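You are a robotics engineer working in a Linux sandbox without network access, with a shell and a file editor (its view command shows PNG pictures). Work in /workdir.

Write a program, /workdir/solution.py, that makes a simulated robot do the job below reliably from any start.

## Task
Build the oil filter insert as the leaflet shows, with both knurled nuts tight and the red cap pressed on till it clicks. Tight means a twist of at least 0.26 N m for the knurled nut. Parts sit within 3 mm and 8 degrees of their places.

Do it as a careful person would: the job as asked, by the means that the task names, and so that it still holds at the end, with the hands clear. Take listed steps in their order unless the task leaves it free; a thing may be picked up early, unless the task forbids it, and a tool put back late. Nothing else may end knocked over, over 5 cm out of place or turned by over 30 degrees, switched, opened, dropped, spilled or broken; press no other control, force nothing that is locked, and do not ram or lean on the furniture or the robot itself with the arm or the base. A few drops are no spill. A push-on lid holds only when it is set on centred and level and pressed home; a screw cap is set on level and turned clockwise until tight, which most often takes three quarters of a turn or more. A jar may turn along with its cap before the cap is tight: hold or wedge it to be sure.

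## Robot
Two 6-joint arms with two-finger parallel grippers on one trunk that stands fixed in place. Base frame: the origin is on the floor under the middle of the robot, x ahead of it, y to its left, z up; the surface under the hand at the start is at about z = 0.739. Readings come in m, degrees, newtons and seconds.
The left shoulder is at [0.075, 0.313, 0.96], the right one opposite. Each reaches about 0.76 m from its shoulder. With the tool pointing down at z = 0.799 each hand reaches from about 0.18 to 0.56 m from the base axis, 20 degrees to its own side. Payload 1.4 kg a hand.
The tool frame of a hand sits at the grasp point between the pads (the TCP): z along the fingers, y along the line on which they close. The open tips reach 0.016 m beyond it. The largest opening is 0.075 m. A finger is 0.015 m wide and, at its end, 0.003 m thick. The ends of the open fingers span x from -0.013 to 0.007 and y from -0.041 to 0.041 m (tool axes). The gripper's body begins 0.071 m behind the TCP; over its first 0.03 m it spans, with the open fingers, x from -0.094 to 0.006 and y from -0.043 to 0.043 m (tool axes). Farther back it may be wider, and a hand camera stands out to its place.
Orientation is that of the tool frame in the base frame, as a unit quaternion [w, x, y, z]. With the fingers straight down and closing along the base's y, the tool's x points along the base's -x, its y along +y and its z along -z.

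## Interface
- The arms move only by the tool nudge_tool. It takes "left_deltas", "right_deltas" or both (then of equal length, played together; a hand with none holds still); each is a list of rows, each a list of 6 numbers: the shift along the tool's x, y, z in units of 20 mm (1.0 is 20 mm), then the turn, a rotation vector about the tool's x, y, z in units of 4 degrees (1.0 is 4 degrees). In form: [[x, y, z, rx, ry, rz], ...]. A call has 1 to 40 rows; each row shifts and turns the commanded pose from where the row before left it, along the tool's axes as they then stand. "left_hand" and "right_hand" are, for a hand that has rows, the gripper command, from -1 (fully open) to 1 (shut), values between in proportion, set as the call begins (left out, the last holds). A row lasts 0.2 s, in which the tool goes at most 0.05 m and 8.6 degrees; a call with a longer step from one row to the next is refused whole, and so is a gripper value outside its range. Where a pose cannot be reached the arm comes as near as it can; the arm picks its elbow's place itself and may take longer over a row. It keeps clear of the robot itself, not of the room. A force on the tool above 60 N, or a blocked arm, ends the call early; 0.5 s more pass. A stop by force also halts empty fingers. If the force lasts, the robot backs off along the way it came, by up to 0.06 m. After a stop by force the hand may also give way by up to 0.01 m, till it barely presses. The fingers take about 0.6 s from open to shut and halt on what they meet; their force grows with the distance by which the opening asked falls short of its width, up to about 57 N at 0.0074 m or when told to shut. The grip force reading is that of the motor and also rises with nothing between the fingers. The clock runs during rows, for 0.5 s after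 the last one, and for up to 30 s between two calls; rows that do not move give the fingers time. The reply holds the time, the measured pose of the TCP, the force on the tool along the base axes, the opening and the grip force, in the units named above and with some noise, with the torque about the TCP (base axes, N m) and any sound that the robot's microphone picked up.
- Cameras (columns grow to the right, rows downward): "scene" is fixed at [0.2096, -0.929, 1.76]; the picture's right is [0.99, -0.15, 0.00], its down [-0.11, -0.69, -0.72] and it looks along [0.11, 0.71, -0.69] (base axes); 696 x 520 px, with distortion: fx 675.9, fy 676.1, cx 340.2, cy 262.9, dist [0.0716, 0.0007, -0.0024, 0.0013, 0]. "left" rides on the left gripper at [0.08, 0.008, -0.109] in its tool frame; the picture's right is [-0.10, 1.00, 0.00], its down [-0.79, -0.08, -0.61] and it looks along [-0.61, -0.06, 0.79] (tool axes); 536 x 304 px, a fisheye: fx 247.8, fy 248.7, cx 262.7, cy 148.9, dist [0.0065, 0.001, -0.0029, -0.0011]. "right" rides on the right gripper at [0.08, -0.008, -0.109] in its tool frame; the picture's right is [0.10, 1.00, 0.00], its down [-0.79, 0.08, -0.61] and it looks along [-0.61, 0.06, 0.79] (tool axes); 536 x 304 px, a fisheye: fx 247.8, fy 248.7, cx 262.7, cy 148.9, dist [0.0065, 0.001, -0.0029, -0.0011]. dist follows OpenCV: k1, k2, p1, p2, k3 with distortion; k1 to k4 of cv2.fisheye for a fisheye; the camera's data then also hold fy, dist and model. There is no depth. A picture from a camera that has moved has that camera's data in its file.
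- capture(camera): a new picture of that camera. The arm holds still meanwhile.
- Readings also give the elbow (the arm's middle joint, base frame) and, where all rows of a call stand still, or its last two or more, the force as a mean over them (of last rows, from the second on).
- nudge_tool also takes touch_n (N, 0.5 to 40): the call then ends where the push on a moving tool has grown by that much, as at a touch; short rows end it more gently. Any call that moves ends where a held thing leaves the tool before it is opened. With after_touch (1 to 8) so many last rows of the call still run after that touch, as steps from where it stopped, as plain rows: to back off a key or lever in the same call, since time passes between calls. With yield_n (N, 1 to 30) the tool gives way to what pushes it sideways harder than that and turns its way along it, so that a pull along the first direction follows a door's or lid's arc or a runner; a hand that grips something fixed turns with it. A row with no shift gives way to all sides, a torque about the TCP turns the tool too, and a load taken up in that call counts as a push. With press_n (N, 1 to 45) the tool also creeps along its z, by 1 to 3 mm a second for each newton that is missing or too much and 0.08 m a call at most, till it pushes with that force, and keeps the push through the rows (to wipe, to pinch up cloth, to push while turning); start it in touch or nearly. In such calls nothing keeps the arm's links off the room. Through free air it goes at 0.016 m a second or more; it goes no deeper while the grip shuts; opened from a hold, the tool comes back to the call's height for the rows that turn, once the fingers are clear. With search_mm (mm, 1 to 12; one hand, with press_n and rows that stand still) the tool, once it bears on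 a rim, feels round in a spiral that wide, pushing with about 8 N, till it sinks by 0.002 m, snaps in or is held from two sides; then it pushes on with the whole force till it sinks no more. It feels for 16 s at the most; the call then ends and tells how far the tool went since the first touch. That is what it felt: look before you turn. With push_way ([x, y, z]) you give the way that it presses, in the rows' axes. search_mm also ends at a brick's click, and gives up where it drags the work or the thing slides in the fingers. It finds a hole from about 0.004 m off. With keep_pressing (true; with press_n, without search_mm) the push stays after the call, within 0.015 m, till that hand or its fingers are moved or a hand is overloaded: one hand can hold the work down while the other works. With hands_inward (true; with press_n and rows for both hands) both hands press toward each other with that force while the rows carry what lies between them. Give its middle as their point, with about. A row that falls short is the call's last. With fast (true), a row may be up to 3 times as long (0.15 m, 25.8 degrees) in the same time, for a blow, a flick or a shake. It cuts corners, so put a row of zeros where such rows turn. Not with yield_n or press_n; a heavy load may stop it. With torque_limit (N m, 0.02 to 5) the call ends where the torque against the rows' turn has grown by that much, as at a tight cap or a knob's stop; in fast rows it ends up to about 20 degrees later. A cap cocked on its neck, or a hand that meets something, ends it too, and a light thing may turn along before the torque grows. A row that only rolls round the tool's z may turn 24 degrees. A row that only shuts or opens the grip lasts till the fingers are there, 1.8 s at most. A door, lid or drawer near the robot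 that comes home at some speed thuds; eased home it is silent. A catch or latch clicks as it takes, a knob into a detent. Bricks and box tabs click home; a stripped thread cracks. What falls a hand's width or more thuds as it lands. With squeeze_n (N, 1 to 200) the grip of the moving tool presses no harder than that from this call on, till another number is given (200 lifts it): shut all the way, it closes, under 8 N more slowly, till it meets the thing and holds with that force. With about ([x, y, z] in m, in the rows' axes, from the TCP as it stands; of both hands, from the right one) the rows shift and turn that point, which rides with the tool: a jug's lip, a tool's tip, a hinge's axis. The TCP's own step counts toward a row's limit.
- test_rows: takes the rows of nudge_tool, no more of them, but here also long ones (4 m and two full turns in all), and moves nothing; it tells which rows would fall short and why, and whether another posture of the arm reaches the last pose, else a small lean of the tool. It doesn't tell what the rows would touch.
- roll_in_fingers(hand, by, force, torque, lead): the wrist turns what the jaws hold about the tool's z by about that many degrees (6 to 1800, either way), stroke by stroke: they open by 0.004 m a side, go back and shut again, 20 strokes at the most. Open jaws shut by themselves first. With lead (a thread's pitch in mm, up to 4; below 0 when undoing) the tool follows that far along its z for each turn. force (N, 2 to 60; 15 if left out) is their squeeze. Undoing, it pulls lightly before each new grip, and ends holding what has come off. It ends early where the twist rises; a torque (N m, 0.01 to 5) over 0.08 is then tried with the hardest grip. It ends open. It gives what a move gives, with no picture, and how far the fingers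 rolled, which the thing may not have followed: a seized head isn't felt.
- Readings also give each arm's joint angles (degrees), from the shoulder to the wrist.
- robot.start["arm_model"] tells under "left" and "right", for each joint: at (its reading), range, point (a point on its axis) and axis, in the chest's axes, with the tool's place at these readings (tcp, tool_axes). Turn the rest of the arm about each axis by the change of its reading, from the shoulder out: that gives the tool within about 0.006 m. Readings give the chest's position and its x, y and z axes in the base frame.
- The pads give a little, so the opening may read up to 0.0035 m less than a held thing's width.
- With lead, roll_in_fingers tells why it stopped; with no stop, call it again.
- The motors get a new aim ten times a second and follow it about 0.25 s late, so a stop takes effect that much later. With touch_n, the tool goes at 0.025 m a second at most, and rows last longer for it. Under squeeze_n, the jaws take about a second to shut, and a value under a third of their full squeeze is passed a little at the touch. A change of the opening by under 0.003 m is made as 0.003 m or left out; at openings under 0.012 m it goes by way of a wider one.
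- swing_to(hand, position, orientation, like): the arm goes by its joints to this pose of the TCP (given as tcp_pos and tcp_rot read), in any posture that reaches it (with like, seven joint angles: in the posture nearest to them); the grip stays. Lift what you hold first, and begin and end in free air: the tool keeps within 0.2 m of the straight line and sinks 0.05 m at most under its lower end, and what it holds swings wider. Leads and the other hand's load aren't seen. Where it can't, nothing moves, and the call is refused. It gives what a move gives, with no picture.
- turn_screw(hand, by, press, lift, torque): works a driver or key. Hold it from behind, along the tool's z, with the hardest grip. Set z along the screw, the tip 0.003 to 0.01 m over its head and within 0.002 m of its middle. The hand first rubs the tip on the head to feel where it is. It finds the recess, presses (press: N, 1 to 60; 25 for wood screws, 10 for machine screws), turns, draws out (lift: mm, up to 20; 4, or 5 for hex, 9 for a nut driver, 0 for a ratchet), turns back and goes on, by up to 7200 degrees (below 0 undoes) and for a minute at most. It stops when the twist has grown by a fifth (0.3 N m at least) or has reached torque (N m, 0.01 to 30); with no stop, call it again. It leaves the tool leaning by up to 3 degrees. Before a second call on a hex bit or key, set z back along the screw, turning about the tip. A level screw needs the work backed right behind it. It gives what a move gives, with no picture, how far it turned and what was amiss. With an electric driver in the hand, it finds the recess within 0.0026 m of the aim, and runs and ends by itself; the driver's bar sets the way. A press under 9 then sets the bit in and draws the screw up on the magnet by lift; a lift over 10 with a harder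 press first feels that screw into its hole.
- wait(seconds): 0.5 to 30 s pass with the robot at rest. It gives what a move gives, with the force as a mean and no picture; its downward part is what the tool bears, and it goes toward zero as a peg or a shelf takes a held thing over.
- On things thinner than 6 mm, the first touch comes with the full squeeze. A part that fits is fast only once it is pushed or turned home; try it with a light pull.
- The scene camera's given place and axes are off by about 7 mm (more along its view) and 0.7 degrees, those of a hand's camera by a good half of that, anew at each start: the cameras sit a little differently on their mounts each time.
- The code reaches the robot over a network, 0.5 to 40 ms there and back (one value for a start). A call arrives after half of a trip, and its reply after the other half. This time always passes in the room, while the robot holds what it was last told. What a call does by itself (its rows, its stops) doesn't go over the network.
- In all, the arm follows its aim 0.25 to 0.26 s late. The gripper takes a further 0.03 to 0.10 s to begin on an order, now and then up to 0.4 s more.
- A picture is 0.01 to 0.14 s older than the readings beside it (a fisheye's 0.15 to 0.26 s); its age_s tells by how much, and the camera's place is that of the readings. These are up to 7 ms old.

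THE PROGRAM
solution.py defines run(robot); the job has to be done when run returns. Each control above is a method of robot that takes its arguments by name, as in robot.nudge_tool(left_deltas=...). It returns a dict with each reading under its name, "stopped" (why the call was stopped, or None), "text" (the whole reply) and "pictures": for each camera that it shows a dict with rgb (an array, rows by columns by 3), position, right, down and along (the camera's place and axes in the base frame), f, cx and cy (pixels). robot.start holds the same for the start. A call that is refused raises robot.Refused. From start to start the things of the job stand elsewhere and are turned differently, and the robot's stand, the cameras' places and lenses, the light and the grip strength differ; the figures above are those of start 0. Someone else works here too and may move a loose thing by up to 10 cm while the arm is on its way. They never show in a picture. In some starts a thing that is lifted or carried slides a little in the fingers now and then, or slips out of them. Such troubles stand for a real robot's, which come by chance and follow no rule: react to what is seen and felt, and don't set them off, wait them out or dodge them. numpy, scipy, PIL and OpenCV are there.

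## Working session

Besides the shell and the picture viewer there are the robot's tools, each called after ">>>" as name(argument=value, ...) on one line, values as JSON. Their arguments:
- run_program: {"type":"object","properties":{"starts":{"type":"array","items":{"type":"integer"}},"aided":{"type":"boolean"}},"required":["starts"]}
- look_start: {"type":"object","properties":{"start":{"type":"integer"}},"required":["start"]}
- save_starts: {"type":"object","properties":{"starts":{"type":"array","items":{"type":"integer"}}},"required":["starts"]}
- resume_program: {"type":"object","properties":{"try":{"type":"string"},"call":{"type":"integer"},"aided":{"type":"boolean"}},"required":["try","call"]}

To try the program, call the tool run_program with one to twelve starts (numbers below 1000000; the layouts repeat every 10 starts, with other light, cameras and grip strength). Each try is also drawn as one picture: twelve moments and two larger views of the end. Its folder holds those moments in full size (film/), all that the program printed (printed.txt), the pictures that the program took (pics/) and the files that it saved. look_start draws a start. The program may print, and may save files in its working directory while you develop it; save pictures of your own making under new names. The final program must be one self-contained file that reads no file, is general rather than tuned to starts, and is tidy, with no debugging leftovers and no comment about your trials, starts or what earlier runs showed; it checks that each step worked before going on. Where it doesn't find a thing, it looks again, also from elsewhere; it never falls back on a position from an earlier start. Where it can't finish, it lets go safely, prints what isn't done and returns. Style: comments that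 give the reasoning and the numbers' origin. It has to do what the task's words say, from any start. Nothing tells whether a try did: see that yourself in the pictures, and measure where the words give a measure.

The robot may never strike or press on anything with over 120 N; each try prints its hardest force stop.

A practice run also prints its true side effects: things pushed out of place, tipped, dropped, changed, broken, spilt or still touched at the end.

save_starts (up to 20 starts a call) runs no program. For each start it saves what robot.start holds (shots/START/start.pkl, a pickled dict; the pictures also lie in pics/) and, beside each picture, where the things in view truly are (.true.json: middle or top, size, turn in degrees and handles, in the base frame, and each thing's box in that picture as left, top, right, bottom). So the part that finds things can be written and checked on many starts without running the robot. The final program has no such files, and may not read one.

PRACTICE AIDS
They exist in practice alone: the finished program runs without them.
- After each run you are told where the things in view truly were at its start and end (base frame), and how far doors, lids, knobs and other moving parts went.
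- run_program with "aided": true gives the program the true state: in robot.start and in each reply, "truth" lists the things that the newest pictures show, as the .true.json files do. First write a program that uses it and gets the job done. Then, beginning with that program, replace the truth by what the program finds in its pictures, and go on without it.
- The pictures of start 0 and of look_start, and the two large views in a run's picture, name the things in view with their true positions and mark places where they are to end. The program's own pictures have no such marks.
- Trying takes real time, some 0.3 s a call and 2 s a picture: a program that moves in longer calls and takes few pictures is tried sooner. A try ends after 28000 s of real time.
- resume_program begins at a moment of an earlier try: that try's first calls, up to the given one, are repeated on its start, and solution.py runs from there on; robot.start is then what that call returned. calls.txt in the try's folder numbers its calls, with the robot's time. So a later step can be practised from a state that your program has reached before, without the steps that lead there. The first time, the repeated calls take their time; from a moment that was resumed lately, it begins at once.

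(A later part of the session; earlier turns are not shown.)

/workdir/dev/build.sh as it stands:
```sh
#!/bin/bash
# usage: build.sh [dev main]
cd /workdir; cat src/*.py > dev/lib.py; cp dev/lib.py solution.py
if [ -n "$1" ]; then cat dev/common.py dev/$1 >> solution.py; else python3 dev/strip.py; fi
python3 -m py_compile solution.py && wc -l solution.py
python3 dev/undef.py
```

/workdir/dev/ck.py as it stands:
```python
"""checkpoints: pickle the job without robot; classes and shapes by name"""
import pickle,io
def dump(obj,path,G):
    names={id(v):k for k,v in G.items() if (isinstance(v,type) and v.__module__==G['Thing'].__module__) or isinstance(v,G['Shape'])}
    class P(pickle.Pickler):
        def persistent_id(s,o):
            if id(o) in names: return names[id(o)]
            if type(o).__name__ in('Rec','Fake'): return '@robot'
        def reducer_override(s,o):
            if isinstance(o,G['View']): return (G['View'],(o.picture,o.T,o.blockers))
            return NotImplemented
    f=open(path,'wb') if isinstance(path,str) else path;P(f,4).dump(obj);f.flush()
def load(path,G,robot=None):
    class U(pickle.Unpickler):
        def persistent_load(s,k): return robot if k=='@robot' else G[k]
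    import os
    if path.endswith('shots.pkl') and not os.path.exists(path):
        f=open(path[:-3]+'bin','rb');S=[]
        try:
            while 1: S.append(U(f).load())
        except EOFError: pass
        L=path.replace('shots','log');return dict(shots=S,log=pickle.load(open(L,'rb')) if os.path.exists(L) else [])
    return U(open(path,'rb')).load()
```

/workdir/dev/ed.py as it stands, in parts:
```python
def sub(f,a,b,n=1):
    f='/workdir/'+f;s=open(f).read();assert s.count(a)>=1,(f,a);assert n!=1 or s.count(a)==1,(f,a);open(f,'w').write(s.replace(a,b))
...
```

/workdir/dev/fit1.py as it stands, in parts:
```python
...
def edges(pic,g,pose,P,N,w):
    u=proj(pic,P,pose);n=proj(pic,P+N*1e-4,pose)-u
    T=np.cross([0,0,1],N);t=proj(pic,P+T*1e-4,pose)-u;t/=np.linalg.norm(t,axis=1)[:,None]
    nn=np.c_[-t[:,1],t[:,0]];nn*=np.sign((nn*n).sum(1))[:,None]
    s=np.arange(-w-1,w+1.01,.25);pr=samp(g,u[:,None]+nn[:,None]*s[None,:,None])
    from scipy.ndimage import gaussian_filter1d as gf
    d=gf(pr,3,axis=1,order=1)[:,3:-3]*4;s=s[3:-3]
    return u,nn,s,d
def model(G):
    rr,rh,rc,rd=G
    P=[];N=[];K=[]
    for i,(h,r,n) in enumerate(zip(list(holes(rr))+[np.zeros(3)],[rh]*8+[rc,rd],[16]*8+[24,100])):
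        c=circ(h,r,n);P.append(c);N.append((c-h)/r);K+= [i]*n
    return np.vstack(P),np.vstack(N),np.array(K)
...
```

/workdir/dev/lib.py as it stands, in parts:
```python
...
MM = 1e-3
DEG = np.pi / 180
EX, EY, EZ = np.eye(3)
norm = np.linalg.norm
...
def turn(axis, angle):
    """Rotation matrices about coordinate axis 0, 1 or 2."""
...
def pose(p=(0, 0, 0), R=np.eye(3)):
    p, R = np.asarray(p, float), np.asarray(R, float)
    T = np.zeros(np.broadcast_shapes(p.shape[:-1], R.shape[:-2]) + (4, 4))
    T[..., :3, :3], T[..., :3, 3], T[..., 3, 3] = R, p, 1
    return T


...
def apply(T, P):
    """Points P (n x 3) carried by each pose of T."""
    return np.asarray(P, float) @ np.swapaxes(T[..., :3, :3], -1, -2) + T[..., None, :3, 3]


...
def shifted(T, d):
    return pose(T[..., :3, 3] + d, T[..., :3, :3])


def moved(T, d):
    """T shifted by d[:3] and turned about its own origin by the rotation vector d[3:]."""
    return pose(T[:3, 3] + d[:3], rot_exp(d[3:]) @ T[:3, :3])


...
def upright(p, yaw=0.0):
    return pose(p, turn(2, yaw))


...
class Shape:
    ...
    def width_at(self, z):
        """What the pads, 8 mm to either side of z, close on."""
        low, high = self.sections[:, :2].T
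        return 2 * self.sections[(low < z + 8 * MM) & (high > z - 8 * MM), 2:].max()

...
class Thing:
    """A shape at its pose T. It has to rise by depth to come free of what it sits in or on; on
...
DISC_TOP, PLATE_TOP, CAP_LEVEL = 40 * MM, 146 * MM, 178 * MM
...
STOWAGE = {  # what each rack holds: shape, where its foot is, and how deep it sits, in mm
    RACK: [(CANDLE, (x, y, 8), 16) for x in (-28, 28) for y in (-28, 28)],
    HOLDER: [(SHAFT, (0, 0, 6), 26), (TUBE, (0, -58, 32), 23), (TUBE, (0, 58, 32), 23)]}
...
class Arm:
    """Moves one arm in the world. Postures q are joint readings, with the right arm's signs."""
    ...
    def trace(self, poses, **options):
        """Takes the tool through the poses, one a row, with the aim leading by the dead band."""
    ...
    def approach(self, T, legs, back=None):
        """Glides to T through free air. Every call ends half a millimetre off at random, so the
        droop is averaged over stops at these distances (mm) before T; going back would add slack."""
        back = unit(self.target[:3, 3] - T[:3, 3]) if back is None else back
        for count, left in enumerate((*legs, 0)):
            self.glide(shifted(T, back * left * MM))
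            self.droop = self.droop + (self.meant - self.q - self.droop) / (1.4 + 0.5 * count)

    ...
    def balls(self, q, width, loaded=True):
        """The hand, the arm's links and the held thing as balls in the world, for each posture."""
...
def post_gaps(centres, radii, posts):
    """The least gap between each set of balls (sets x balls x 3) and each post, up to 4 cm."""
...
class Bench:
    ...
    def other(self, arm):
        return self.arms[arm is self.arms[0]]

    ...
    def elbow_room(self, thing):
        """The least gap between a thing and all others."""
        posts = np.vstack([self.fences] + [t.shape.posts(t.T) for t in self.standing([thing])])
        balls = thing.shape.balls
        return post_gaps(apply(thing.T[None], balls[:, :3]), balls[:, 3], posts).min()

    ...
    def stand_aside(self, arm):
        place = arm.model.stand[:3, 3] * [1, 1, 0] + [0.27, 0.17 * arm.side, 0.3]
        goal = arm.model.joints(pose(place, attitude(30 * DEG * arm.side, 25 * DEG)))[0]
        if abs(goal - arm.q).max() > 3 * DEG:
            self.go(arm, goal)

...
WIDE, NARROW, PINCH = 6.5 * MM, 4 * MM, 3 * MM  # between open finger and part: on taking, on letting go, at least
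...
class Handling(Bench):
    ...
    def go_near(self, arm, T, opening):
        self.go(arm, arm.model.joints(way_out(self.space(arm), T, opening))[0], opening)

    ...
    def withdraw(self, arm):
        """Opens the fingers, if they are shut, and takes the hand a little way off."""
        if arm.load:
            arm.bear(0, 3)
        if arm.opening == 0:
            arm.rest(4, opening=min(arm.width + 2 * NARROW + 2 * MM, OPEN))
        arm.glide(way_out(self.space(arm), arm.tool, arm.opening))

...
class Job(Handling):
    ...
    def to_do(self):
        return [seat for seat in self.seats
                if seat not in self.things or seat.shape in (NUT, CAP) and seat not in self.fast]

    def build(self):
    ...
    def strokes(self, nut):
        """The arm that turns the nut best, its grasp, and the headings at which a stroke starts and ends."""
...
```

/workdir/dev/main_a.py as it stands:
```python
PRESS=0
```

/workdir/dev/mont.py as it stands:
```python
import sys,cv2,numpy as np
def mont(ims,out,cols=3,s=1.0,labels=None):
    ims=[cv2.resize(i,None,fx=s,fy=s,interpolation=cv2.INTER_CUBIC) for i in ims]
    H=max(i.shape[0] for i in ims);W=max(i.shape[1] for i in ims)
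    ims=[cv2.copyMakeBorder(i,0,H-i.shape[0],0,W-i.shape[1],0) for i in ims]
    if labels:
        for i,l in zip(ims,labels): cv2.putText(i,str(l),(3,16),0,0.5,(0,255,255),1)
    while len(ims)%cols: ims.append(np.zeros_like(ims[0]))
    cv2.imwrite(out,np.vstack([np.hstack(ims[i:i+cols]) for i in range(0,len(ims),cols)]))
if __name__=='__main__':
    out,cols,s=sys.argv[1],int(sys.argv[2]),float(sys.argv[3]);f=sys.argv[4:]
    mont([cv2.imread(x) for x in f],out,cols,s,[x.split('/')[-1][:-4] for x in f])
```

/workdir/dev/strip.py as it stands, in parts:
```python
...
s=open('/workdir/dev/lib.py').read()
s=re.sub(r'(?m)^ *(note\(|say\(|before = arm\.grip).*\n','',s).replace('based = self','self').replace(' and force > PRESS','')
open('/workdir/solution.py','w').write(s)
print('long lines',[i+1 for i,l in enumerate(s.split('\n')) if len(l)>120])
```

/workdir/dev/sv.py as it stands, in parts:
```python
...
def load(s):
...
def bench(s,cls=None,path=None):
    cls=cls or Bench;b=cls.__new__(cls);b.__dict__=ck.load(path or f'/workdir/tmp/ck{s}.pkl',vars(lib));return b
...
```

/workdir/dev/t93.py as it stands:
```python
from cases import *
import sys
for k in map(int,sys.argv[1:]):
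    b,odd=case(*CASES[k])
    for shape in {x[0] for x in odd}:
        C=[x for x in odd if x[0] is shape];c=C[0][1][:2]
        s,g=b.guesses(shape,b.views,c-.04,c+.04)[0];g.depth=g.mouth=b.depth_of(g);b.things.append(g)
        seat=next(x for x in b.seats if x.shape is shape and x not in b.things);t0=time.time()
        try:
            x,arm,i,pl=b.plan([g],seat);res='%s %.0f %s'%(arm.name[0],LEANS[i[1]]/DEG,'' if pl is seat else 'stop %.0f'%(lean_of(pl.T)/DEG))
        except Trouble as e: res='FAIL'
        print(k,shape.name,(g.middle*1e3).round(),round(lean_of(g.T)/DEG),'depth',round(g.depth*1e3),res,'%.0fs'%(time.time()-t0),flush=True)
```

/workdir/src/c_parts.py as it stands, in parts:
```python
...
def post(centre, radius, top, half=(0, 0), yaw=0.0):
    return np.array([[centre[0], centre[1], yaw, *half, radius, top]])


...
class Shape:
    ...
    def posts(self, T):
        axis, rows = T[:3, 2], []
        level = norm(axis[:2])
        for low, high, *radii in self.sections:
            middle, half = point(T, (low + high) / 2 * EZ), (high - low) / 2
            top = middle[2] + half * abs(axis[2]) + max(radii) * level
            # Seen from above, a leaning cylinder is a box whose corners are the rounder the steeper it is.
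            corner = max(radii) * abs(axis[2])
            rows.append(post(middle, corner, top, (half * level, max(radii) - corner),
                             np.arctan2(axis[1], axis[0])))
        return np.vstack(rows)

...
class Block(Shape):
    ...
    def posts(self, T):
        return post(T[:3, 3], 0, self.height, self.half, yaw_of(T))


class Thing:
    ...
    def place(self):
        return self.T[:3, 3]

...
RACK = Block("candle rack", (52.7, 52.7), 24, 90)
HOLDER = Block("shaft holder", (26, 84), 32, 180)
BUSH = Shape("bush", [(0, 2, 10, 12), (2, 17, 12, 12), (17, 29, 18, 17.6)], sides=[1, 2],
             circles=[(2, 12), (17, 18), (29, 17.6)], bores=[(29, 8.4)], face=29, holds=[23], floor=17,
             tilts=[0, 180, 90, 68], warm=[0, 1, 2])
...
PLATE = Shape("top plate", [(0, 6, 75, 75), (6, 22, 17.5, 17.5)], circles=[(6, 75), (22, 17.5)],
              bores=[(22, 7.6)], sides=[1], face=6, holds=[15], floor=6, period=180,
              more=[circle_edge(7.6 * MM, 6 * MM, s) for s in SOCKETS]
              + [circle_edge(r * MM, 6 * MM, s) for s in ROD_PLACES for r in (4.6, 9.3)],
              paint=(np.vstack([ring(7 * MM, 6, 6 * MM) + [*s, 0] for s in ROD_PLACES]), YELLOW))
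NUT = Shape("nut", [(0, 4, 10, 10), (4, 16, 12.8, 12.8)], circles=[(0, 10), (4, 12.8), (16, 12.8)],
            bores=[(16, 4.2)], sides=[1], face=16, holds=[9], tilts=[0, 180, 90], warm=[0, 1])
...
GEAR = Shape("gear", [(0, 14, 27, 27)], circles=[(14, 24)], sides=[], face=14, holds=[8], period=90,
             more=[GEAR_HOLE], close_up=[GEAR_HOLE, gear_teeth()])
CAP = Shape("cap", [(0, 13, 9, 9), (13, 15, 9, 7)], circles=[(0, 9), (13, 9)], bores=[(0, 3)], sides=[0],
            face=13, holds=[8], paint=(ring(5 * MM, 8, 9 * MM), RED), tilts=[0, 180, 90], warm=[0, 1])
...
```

View /workdir/tmp/m.png

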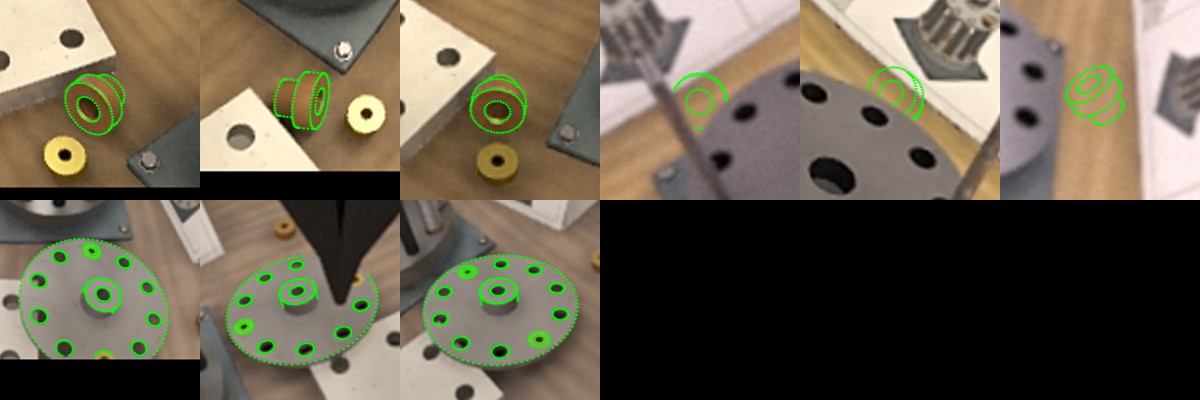

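```bash
cd /workdir/dev; cat > e1.py <<'E'
from ed import *
sub('src/c_parts.py','''        level = norm(axis[:2])
''','''        level = norm(axis[:2])
        if self.radius > self.height and level > 0.04:  # a leaning disc fills little of its box
            return np.vstack([post(centre, radius, centre[2] + radius)
                              for centre, radius in zip(apply(T, self.balls[:, :3]), self.balls[:, 3])])
''')
E
python3 e1.py; ./build.sh main_a.py; python3 t93.py 10; cat > t95.py <<'E'
from sv import *
import sys,glob
def first(s): return bench(0,Job,min(glob.glob('../runs/049_start%s/ck*.pkl'%s),key=lambda f:int(f.split('/ck')[-1][:-4])))
def plot(b,k=380):
    im=np.full((int(.9*k),int(1.2*k),3),255,np.uint8);px=lambda p:(int((.6-p[1])*k),int((.33-p[0])*k))
    for t,P in [(None,b.fences)]+[(t,t.shape.posts(t.T)) for t in b.things]:
        for x,y,yaw,a,c,r,top in P:
            pts=[np.array([x,y])+turn(2,yaw)[:2,:2]@(np.sign([np.cos(w),np.sin(w)])*[a,c]+r*np.array([np.cos(w),np.sin(w)])) for w in np.arange(.1,6.3,.2)]
            cv2.polylines(im,[np.int32([px(p) for p in pts])],True,(200,200,200) if t is None else {CAP:(0,0,255),NUT:(0,160,200),BUSH:(0,90,160),GEAR:(255,0,0)}.get(t.shape,(0,0,0)))
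    for a in b.arms: cv2.circle(im,px(a.model.stand[:2,3]),4,(0,150,0),-1);cv2.circle(im,px(a.model.stand[:2,3]),int(.7*k),(150,230,150))
    return im
if __name__=='__main__':
    B=[first(s) for s in range(40,50)];mont([plot(b) for b in B],'../tmp/m.png',4,labels=range(10))
    for b in B:
        A,C=(a.model.stand[:3,3] for a in b.arms);print(((A+C)/2*1e3).round(),round((np.arctan2(*(A-C)[[1,0]])-np.pi/2)/DEG),*['%s(%.0f,%.0f)'%(t.shape.name[:3],*t.place[:2]*1e3) for t in b.things if t.shape in(RACK,HOLDER,PLATE,GEAR,BUSH,NUT,CAP)],'gap',*[round(b.elbow_room(t)*1e3) for t in b.things if t.shape in(GEAR,BUSH,NUT,CAP)])
E
python3 t95.py
```

```text
2215 solution.py
ATTR? fit any 1713
10 top plate [  31. -172.   24.] 10 depth 0 r 35  0s
[-425.  -22.  220.] -4 can(-80,-198) can(-18,213) sha(-130,366) top(-19,-351) gea(-165,-26) bus(-148,199) nut(143,-205) nut(-168,-115) cap(-40,350) gap 40 40 40 35 40
[-522.  -37.  225.] 3 can(-57,-161) can(-85,175) sha(-149,384) top(-41,-333) gea(-197,-225) bus(33,160) nut(-186,94) nut(-173,-154) cap(79,296) gap 36 40 40 35 40
[-507.  -52.  225.] -1 can(-44,-197) can(-82,196) sha(-40,358) top(-44,-346) gea(-174,-140) bus(-128,385) nut(-200,-0) nut(-40,-108) cap(24,150) gap 40 40 40 6 40
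[-418. -109.  227.] -3 can(-49,218) can(19,-179) sha(-71,385) top(99,-341) gea(-132,-233) bus(71,198) nut(-153,17) nut(-72,-388) cap(-197,382) gap 40 40 40 40 40
[-421.  -26.  224.] 4 can(-148,199) can(16,-186) sha(-74,371) top(-13,-352) gea(-166,-102) bus(76,128) nut(-210,84) nut(-148,-356) cap(-152,8) gap 40 24 40 40 40
[-470.  -45.  221.] 2 can(-72,177) can(-131,-196) sha(-122,351) top(10,-358) gea(-176,30) bus(53,238) nut(27,177) nut(-13,-212) cap(-164,146) gap 40 37 33 40 34
[-510.   -6.  220.] 3 can(-90,205) can(-112,-177) sha(-21,373) top(57,-336) gea(-185,-35) bus(-190,69) nut(-119,107) nut(-4,-163) cap(-115,357) gap 40 40 22 40 40
[-470.  -44.  216.] -6 can(-17,-175) can(-104,191) sha(56,357) top(-65,-353) gea(-212,-314) bus(-201,-61) nut(-111,-126) nut(-178,-183) cap(71,160) gap 40 40 20 40 38
[-450.  -26.  221.] 4 can(-72,199) can(-54,-166) sha(26,388) top(38,-346) gea(-160,-227) bus(-102,373) nut(-165,-18) nut(103,-190) cap(-192,34) gap 33 40 37 40 37
[-493.   87.  218.] -6 can(-160,-147) can(-9,204) sha(1,392) top(60,-306) gea(-88,-325) bus(-138,330) nut(-69,115) nut(-124,250) cap(-116,-9) gap 40 40 14 40 17
```

View /workdir/tmp/m.png

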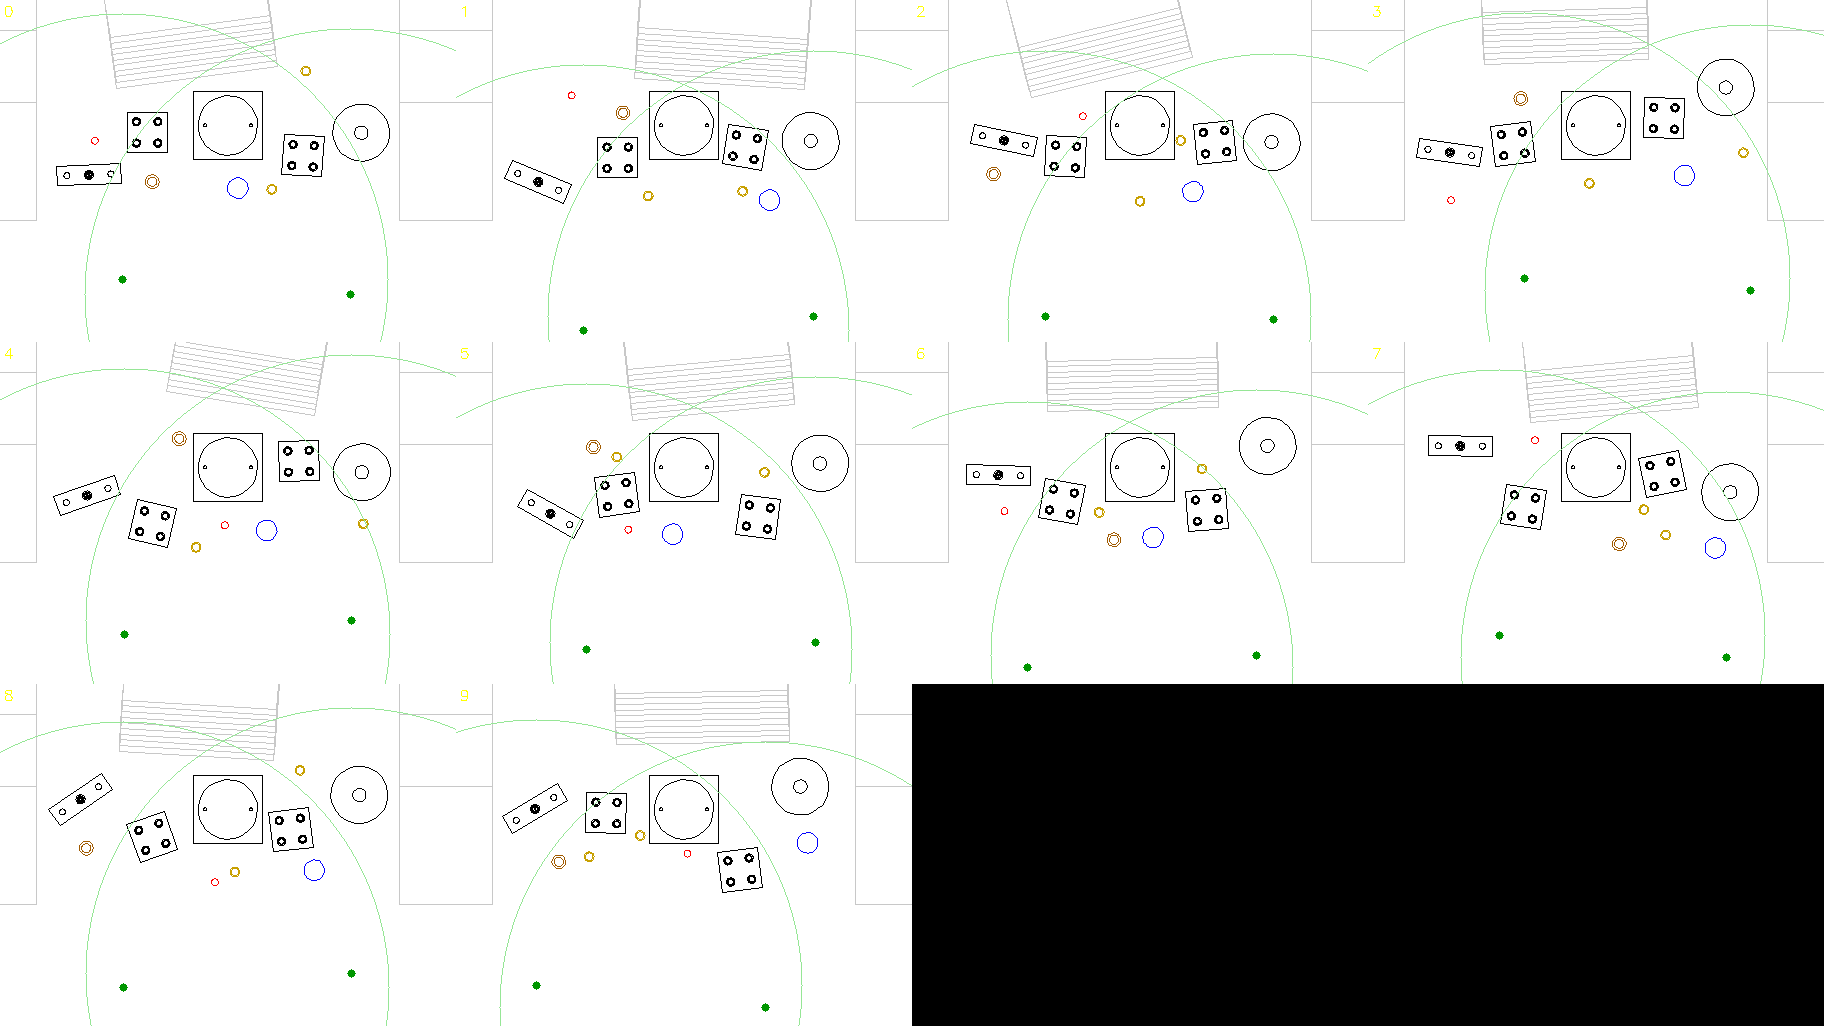

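```bash
cd /workdir; cat src/e_model.py
```

```text
# ---------------------------------------------------------------- calibration

class ArmModel:
    """Where an arm's tool and camera truly are in the world, given its joint readings.

    Unknown are the arm's stand (6), the zero of each joint (6), the camera's place on the tool (6)
    and the sag of the pitch joints (3). They are fitted to sightings of the base and the fingers.
    """
    SPREAD = np.r_[[60 * MM] * 2, 12 * MM, [0.5 * DEG] * 2, 6 * DEG, [1 * DEG] * 3, [3 * DEG] * 3,
                   [5 * MM] * 3, [0.6 * DEG] * 3, [1.5 * DEG] * 3]
    PLAY = 0.07 * DEG  # what stays unexplained at each joint, from one posture to the next

    def __init__(self, stand, mount):
        self.given_stand, self.given_mount = stand, mount
        self.x, self.sightings, self.fingers = np.zeros(21), [], []
        self.trim, self.trim_at = np.zeros(6), np.zeros(6)
        self.solve()

    def bend(self, q):
        """True joint angles less their readings. The trim only holds near where it was seen."""
        bend = self.x[6:12] + self.trim * np.exp(-((q - self.trim_at) ** 2).sum(-1, keepdims=True)
                                                 / (12 * DEG) ** 2)
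        bend[..., 1:4] += self.x[18:] * sag_levers(q)
        return bend

    def links(self, q):
        T, points, axes = chain(q + self.bend(q))
        return self.stand @ T, apply(self.stand, points), axes @ self.stand[:3, :3].T

    def tool(self, q):
        return self.links(q)[0]

    def camera(self, q):
        return self.tool(q) @ self.mount

    def joints(self, T):
        """The readings at which the tool is at T, and the least room that a joint then has."""
        true = joints_for(inv(self.stand) @ T)
        q = true - self.bend(true - self.x[6:12])
        # The elbow is straight at 14 degrees. Toward there the readings stray from this model by up
        # to 1 cm, beginning ten degrees sooner for each degree by which the wrist's pitch reads off.
        stretched = max(22 * DEG, 19 * DEG + 10 * self.x[9], 10 * DEG - 10 * self.x[9])
        elbow = np.minimum(q, true)[..., 2] - min(stretched, 70 * DEG)
        return q, np.minimum(np.minimum(q - JOINT_LOW, JOINT_HIGH - q).min(-1), elbow / 3)

    def rates(self, q):
        """How the base would seem to move with each unknown (6 x 21), and the covariance of
        that motion which comes from the joints' play."""
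        T, points, axes = self.links(q)
        joints = motion_per_joint(points, axes, 0)
        frames = ((np.eye(3), self.stand[:3, 3]), (T[:3, :3], point(T, self.mount[:3, 3])))
        stand, mount = (np.c_[np.vstack([R, 0 * R]), motion_per_joint(at, R.T, 0)] for R, at in frames)
        J = np.c_[stand, joints, mount, joints[:, 1:4] * sag_levers(q)]
        return J, joints @ joints.T * self.PLAY ** 2

    def base_belief(self, q):
        J, play = self.rates(q)
        return np.linalg.inv(J @ self.covariance @ J.T + 2 * play + np.eye(6) * 1e-8)

    def news(self, q):
        """How much a sighting of the base from q would tell."""
        J, play = self.rates(q)
        play += np.eye(6) * 1e-7
        return np.linalg.slogdet(J @ self.covariance @ J.T + play)[1] - np.linalg.slogdet(play)[1]

    def add_base(self, q, camera, fit):
        self.sightings.append((q, inv(camera) @ fit.T, fit.H, fit.g))
        self.solve()

    def add_fingers(self, camera, fit):
        self.fingers.append((inv(camera) @ fit.T, fit.H, fit.g))
        self.solve()

    def solve(self):
        self.trim = np.zeros(6)
        for _ in range(3):
            self.stand = moved(self.given_stand, self.x[:6])
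            self.mount = moved(self.given_mount, self.x[12:18])
            A = np.diag(self.SPREAD ** -2)
            b = A @ self.x
            for seen, H, g in self.fingers:
                J = np.c_[np.zeros((6, 12)), np.eye(6), np.zeros((6, 3))]
                J[:3, 15:18] = np.cross(np.eye(3), -self.mount[:3, 3]).T
                soft = np.linalg.inv(np.eye(6) + H @ FINGER_DOUBT)
                A += J.T @ soft @ H @ J
                b += J.T @ soft @ (H @ offset(self.mount @ seen, np.eye(4)) + g)
            for q, seen, H, g in self.sightings:
                J, play = self.rates(q)
                soft = np.linalg.inv(np.eye(6) + H @ play)
                pull = soft @ (H @ offset(self.camera(q) @ seen, np.eye(4)) + g)
                A += J.T @ soft @ H @ J
                b += J.T @ pull
            self.covariance = np.linalg.inv(A)
            self.x = self.x - self.covariance @ b
        if self.sightings:
            self.trim, self.trim_at = -self.PLAY ** 2 * J[:, 6:12].T @ pull, q


FINGER_DOUBT = np.diag(np.r_[0.3 * MM, 0.2 * MM, 0.7 * MM, [0.25 * DEG] * 3] ** 2)


def coarse_base(view, reach):
    """The base's rough pose, at most reach from the world's origin, by its nine dark holes."""
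    holes = np.c_[np.vstack([SOCKETS, [0, 0]]), np.full(9, DISC_TOP)]
    radii = np.array([0, 1, 1, 1, 1]) * np.r_[[12.5] * 8, 20][:, None] * MM
    spots = holes[:, None] + radii[..., None] * ring(1.0, 4)[[0, 0, 1, 2, 3]]
    side = np.arange(-reach, reach + MM, 3 * MM)
    shifts = grid(side, side, [0.0])
    grey = cv2.GaussianBlur(view.light.mean(2), (0, 0), 1.2) + DARKNESS
    best = (-np.inf, None)
    for yaw, nearer in itertools.product(np.arange(-15, 16, 5) * DEG, (-0.08, 0, 0.08)):
        T = upright(nearer * view.eye, yaw)
        light = sample(grey, view.pixels(apply(T, spots) + shifts[:, None, None]))
        score = np.clip(1 - light[..., 0] / np.sort(light[..., 1:])[..., 1], -0.5, 1).mean(1)
        if score.max() > best[0]:
            best = (score.max(), shifted(T, shifts[score.argmax()]))
    return best[1]
```

```bash
cd /workdir/dev; cat > t96.py <<'E'
from sv import *
import glob
X={}
for d in sorted(glob.glob('../runs/0[1-5]*_start*')):
    fs=glob.glob(d+'/ck*.pkl')
    if not fs: continue
    try: b=bench(0,Job,max(fs,key=lambda f:int(f.split('/ck')[-1][:-4] or 0)))
    except Exception as e: continue
    if all(len(a.model.x)==21 for a in b.arms): X[d.split('start')[1]]=[a.model.x for a in b.arms]
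X=np.array(list(X.values())).reshape(-1,21);pickle.dump(X,open('../tmp/X.pkl','wb'))
print(len(X),X[:,6:12].mean(0)/DEG,X[:,6:12].std(0)/DEG,np.sort(X[:,9]/DEG).round(1))
E
python3 t96.py
cat > mc.py <<'E'
"""random layouts, ideal motion and perception: mc.py first last"""
from t95 import *
lib.note=lambda *a:None;LOGT=[];lib.say=lambda *a,**k:LOGT.append(' '.join(map(str,a)));lib.PRESS=0;lib.NUTYAW=lambda a:''
X=pickle.load(open('../tmp/X.pkl','rb'))
class R0: n=''
def send(a,postures,opening=None,**o):
    if opening is not None: a.opening=opening;a.width=opening or a.next_width
    a.aim=np.array(postures[-1]);a.load=0;a.motors=a.aim;return False
Arm.send=send;Arm.SLACK=Arm.LASH=np.zeros(6);Arm.look=lambda a:None;Arm.bear=lambda *a:None
def push(a,f): a.heard='snap'
Arm.push=push
og=Job.grasp
def grasp(b,arm,t,i): arm.next_width=t.shape.width_at(t.shape.holds[i[0]])-1.2*MM;og(b,arm,t,i)
Job.grasp=grasp;Job.confirm=lambda b,a,t,r:shifted(t.T,b.rng.normal(0,.5*MM,3)*[1,1,.3]) if r>.003 else t.T
def cg(b,arm): arm.grip=moved(arm.grip,b.rng.normal(0,[.3*MM]*3+[.2*DEG]*3))
Job.check_grip=cg
def sq(b,v): b.seats[-2].T=upright(b.seats[-2].place,b.spin)
Job.sight_square=sq;Job.examine=lambda b,t:True
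def la(b,step=None):
    for a in b.arms: b.stand_aside(a)
Job.look_around=la;Job.get_ready=lambda b:None
def tighten(b,seat):
    nut=Thing(NUT,upright([*seat.place[:2],PLATE_TOP+MM]));arm,g,f,l=b.strokes(nut);b.stand_aside(b.other(arm));T=upright(nut.place,f)@g
    b.go_near(arm,T,2*(NUT.radius+NARROW+MM));arm.approach(T,(14,5));arm.trace(upright(nut.place,np.linspace(f,l,9))@g);arm.trace(upright(nut.place,np.linspace(l,f,9))@g);b.withdraw(arm);b.fast.append(seat);b.arcs.append(round((f-l)/DEG));seat.T=upright([*seat.place[:2],PLATE_TOP])
Job.tighten=tighten
def layout(seed):
    r=np.random.default_rng(seed);b=first(40+seed%10);b.tried=[];b.arcs=[];b.spin=r.uniform(-.7,.7)*(r.random()<.3)
    S=upright([r.uniform(-.535,-.41),r.uniform(-.12,.11),r.uniform(.212,.23)],r.uniform(-7,7)*DEG)
    for a in b.arms:
        m=a.model;m.x=X[r.integers(len(X))].copy();m.x[9]=r.normal(0,X[:,9].std());m.trim*=0;m.stand=S@pose(.3*a.side*EY);a.robot=R0;a.lash=a.slack=a.droop=np.zeros(6);a.aim=a.motors
    while True:
        b.things=list(b.fixed)
        for sh,xs,ys,yaw in [(RACK,(-.17,.05),(.15,.22),25),(RACK,(-.17,.05),(-.22,-.145),25),(HOLDER,(-.16,.09),(.34,.395),35),(PLATE,(-.14,.1),(-.36,-.3),10)]+[(sh,(-.215,.15),(-.39,.39),180) for sh in(GEAR,BUSH,NUT,NUT,CAP)]:
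            for _ in range(200):
                t=Thing(sh,upright([r.uniform(*xs),r.uniform(*ys),0],r.uniform(-yaw,yaw)*DEG))
                pts=apply(t.T,sh.edges[:,:3])*[1,1,0];P=np.vstack([b.fences]+[o.shape.posts(o.T) for o in b.things])
                if post_gaps(pts[None],np.zeros(len(pts)),P).min()>6*MM and min(norm((t.place-a.model.stand[:3,3])[:2]) for a in b.arms)<.62: break
            else: break
            b.things.append(t)
        else: break
    b.slots=[Thing(shape,rack.T@pose(np.array(place)*MM),depth*MM) for rack in b.things for shape,place,depth in STOWAGE.get(rack.shape,())];b.things+=b.slots
    return b
if __name__=='__main__':
  lib.print=lambda *a:None
  for seed in (range(*map(int,sys.argv[1].split(':'))) if ':' in sys.argv[1] else map(int,sys.argv[1:])):
    b=layout(seed);LOGT.clear();t0=time.time();Job.ATTEMPTS=3
    try: b.build();res=''
    except Trouble as e: res='FAIL %s #%d'%(e,b.seats.index(b.to_do()[0]))
    tr=[l.split('TROUBLE')[1].strip() for l in LOGT if 'TROUBLE' in l];st=[l.split()[0] for l in LOGT if 'STOP' in l]
    print(seed,res,sorted(set(tr)),st,min(b.arcs+[999]),'d4',*[round(a.model.x[9]/DEG,1) for a in b.arms],'far',*[round(norm(a.model.stand[:2,3]),2) for a in b.arms],'%.0fs'%(time.time()-t0),flush=True)
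E
timeout 500 python3 mc.py 0:6 > ../tmp/a.txt & timeout 500 python3 mc.py 6:12 > ../tmp/b.txt; wait; cat ../tmp/a.txt ../tmp/b.txt
```

```text
120 [-0.03  0.08 -0.01 -0.07  0.51  0.34] [0.62 0.32 0.38 1.34 1.95 2.45] [-2.7 -2.6 -2.6 -2.6 -2.6 -2.5 -2.1 -1.9 -1.9 -1.8 -1.8 -1.6 -1.6 -1.6 -1.6 -1.5 -1.5 -1.4 -1.3 -1.3 -1.2 -1.2 -1.1 -1.1 -1.1 -1.1 -1.1 -1.1 -1.  -1.  -1.  -1.  -1.  -1.  -0.9 -0.9 -0.9 -0.9 -0.9
 -0.8 -0.8 -0.8 -0.8 -0.7 -0.7 -0.7 -0.6 -0.6 -0.5 -0.5 -0.5 -0.4 -0.4 -0.4 -0.3 -0.3 -0.3 -0.3 -0.2 -0.1  0.   0.   0.   0.1  0.1  0.2  0.2  0.3  0.3  0.3  0.4  0.4  0.4  0.4  0.4  0.4  0.4  0.4
  0.5  0.5  0.5  0.5  0.5  0.5  0.5  0.5  0.5  0.5  0.5  0.5  0.6  0.6  0.7  0.7  0.8  0.8  0.9  0.9  1.   1.1  1.2  1.2  1.4  1.4  1.4  1.5  1.5  1.6  1.6  1.6  1.7  1.7  1.7  1.7  3.2  3.3  3.3
  3.3  3.4  3.6]
0  [] ['nut'] 105 d4 1.3 -0.9 far 0.59 0.65 27s
1  [] [] 97 d4 0.8 0.5 far 0.65 0.56 26s
2  [] [] 132 d4 1.0 0.4 far 0.49 0.58 28s
3  [] [] 128 d4 -0.3 -1.2 far 0.53 0.52 27s
4  [] [] 132 d4 0.2 -2.2 far 0.45 0.58 33s
5  [] [] 112 d4 -1.1 1.0 far 0.52 0.6 20s
6  [] [] 120 d4 1.8 0.9 far 0.57 0.58 28s
7  [] [] 127 d4 1.8 -0.7 far 0.52 0.55 29s
8  [] [] 120 d4 1.2 1.3 far 0.61 0.56 28s
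9  [] [] 127 d4 0.3 -0.5 far 0.61 0.49 29s
10  ['the gear is held so that it cannot be set in'] [] 127 d4 1.2 0.6 far 0.46 0.6 29s
11  [] [] 128 d4 -0.1 1.0 far 0.52 0.59 24s
```

```bash
cd /workdir/dev; python3 mc.py 12:66 > ../tmp/a.txt 2>&1 & python3 mc.py 66:120 > ../tmp/b.txt 2>&1; wait; cat ../tmp/a.txt ../tmp/b.txt | grep -v "  \[\] \[\]"
```

```text
Still running in the background as job /tmp/bash_jobs.1000/4d9e0d2fc3cd (pid 4122).
```

```bash
cd /workdir/dev; cat ../tmp/a.txt ../tmp/b.txt | grep -v "  \[\] \[\]" | cut -c1-220; cat ../tmp/a.txt ../tmp/b.txt | wc -l
```

```text
60  [] ['tube'] 97 d4 2.3 -0.2 far 0.67 0.56 27s
82  [] ['tube'] 128 d4 -0.6 1.2 far 0.67 0.51 24s
97  [] ['nut'] 132 d4 -1.8 1.4 far 0.63 0.49 24s
108
```

```bash
cd /workdir/dev; cat main_i.py; cat t67.py; python3 t67.py 049 | cut -c1-200;  python3 t67.py 033 | cut -c1-200
```

```text
# drop experiment
import os
RNG=np.random.default_rng(int.from_bytes(os.urandom(4),'little'))
P={BUSH:.5,SHAFT:.35,CANDLE:.15,TUBE:.25,PLATE:.3,NUT:.35,GEAR:.35,CAP:.7};FUSE=[None];TRIED=[];FAILS=collections.Counter()
@hook(Job,'tighten')
def _(old,b,seat): pass
@hook(Job,'work_on')
def _(old,b,seat):
    FUSE[0]=RNG.uniform(0,.9) if seat not in TRIED and RNG.random()<P[seat.shape] else None
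    TRIED.append(seat)
    try: old(b,seat)
    except Trouble as e:
        FAILS[seat]+=3 if 'no loose' in str(e) or 'no hand' in str(e) else 1
        if FAILS[seat]<4: raise
        say(' GIVEUP',b.arms[0].robot.n,e);print('GIVEUP',seat.shape.name,e)
        if seat.shape not in(CANDLE,NUT,TUBE) or sum(v>3 for v in FAILS.values())>2: raise KeyboardInterrupt
        b.seats.remove(seat);KIT[seat.shape]-=1
        raise
@hook(Arm,'send')
def _(old,a,postures,opening=None,**o):
    if a.held and FUSE[0] is not None and sys._getframe(2).f_code.co_name=='follow':
        k=int(FUSE[0]*(len(postures)-3))+1;FUSE[0]=None
        old(a,postures[:k]);say(' DROP',a.robot.n,(a.carried[:3,3]*1e3).round(),end='')
        old(a,postures[k:k+3],opening=min(a.width+12*MM,OPEN));old(a,[a.aim]*5,opening=0)
        say(' STILL HELD',end='');postures=postures[k+3:] or [a.aim]
    return old(a,postures,opening,**o)
import sys,re,glob
for pre in sys.argv[1:]:
  for f in sorted(glob.glob('/workdir/runs/%s*/log.txt'%pre)):
    out=[];n=0
    for l in open(f):
        t=l.split()
        if len(t)<4 or not t[0].isdigit() or t[2] not in 'lr': continue
        n+=1
        g=[[float(x) for x in t[i+1].split(',')] for i,w in enumerate(t) if w=='grip']
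        for k,x in enumerate(g[:3]):
            if max(map(abs,x))>3.2: out.append('%s#%d:%.0f,%.0f'%(t[1],k,x[0],x[2]))
        if 'slipped' in l: out.append('%s#%d:OUT'%(t[1],len(g)))
    print(f.split('/')[-2],n,*out)
049_start40 16 shaft#0:2,-4
049_start41 12 candl#0:OUT candl#1:OUT candl#0:7,7
049_start42 16
049_start43 16
049_start44 16
049_start45 14
049_start46 1 bush#1:OUT
049_start47 16
049_start48 16 candl#0:0,8 candl#0:5,10 candl#0:2,4
049_start49 2
033_start30 15 gear#2:4,10
033_start31 16
033_start32 16
033_start33 16
033_start34 2
033_start35 12 bush#1:-0,4
033_start36 12 tube#2:18,14
033_start37 18
033_start38 16
033_start39 2
```

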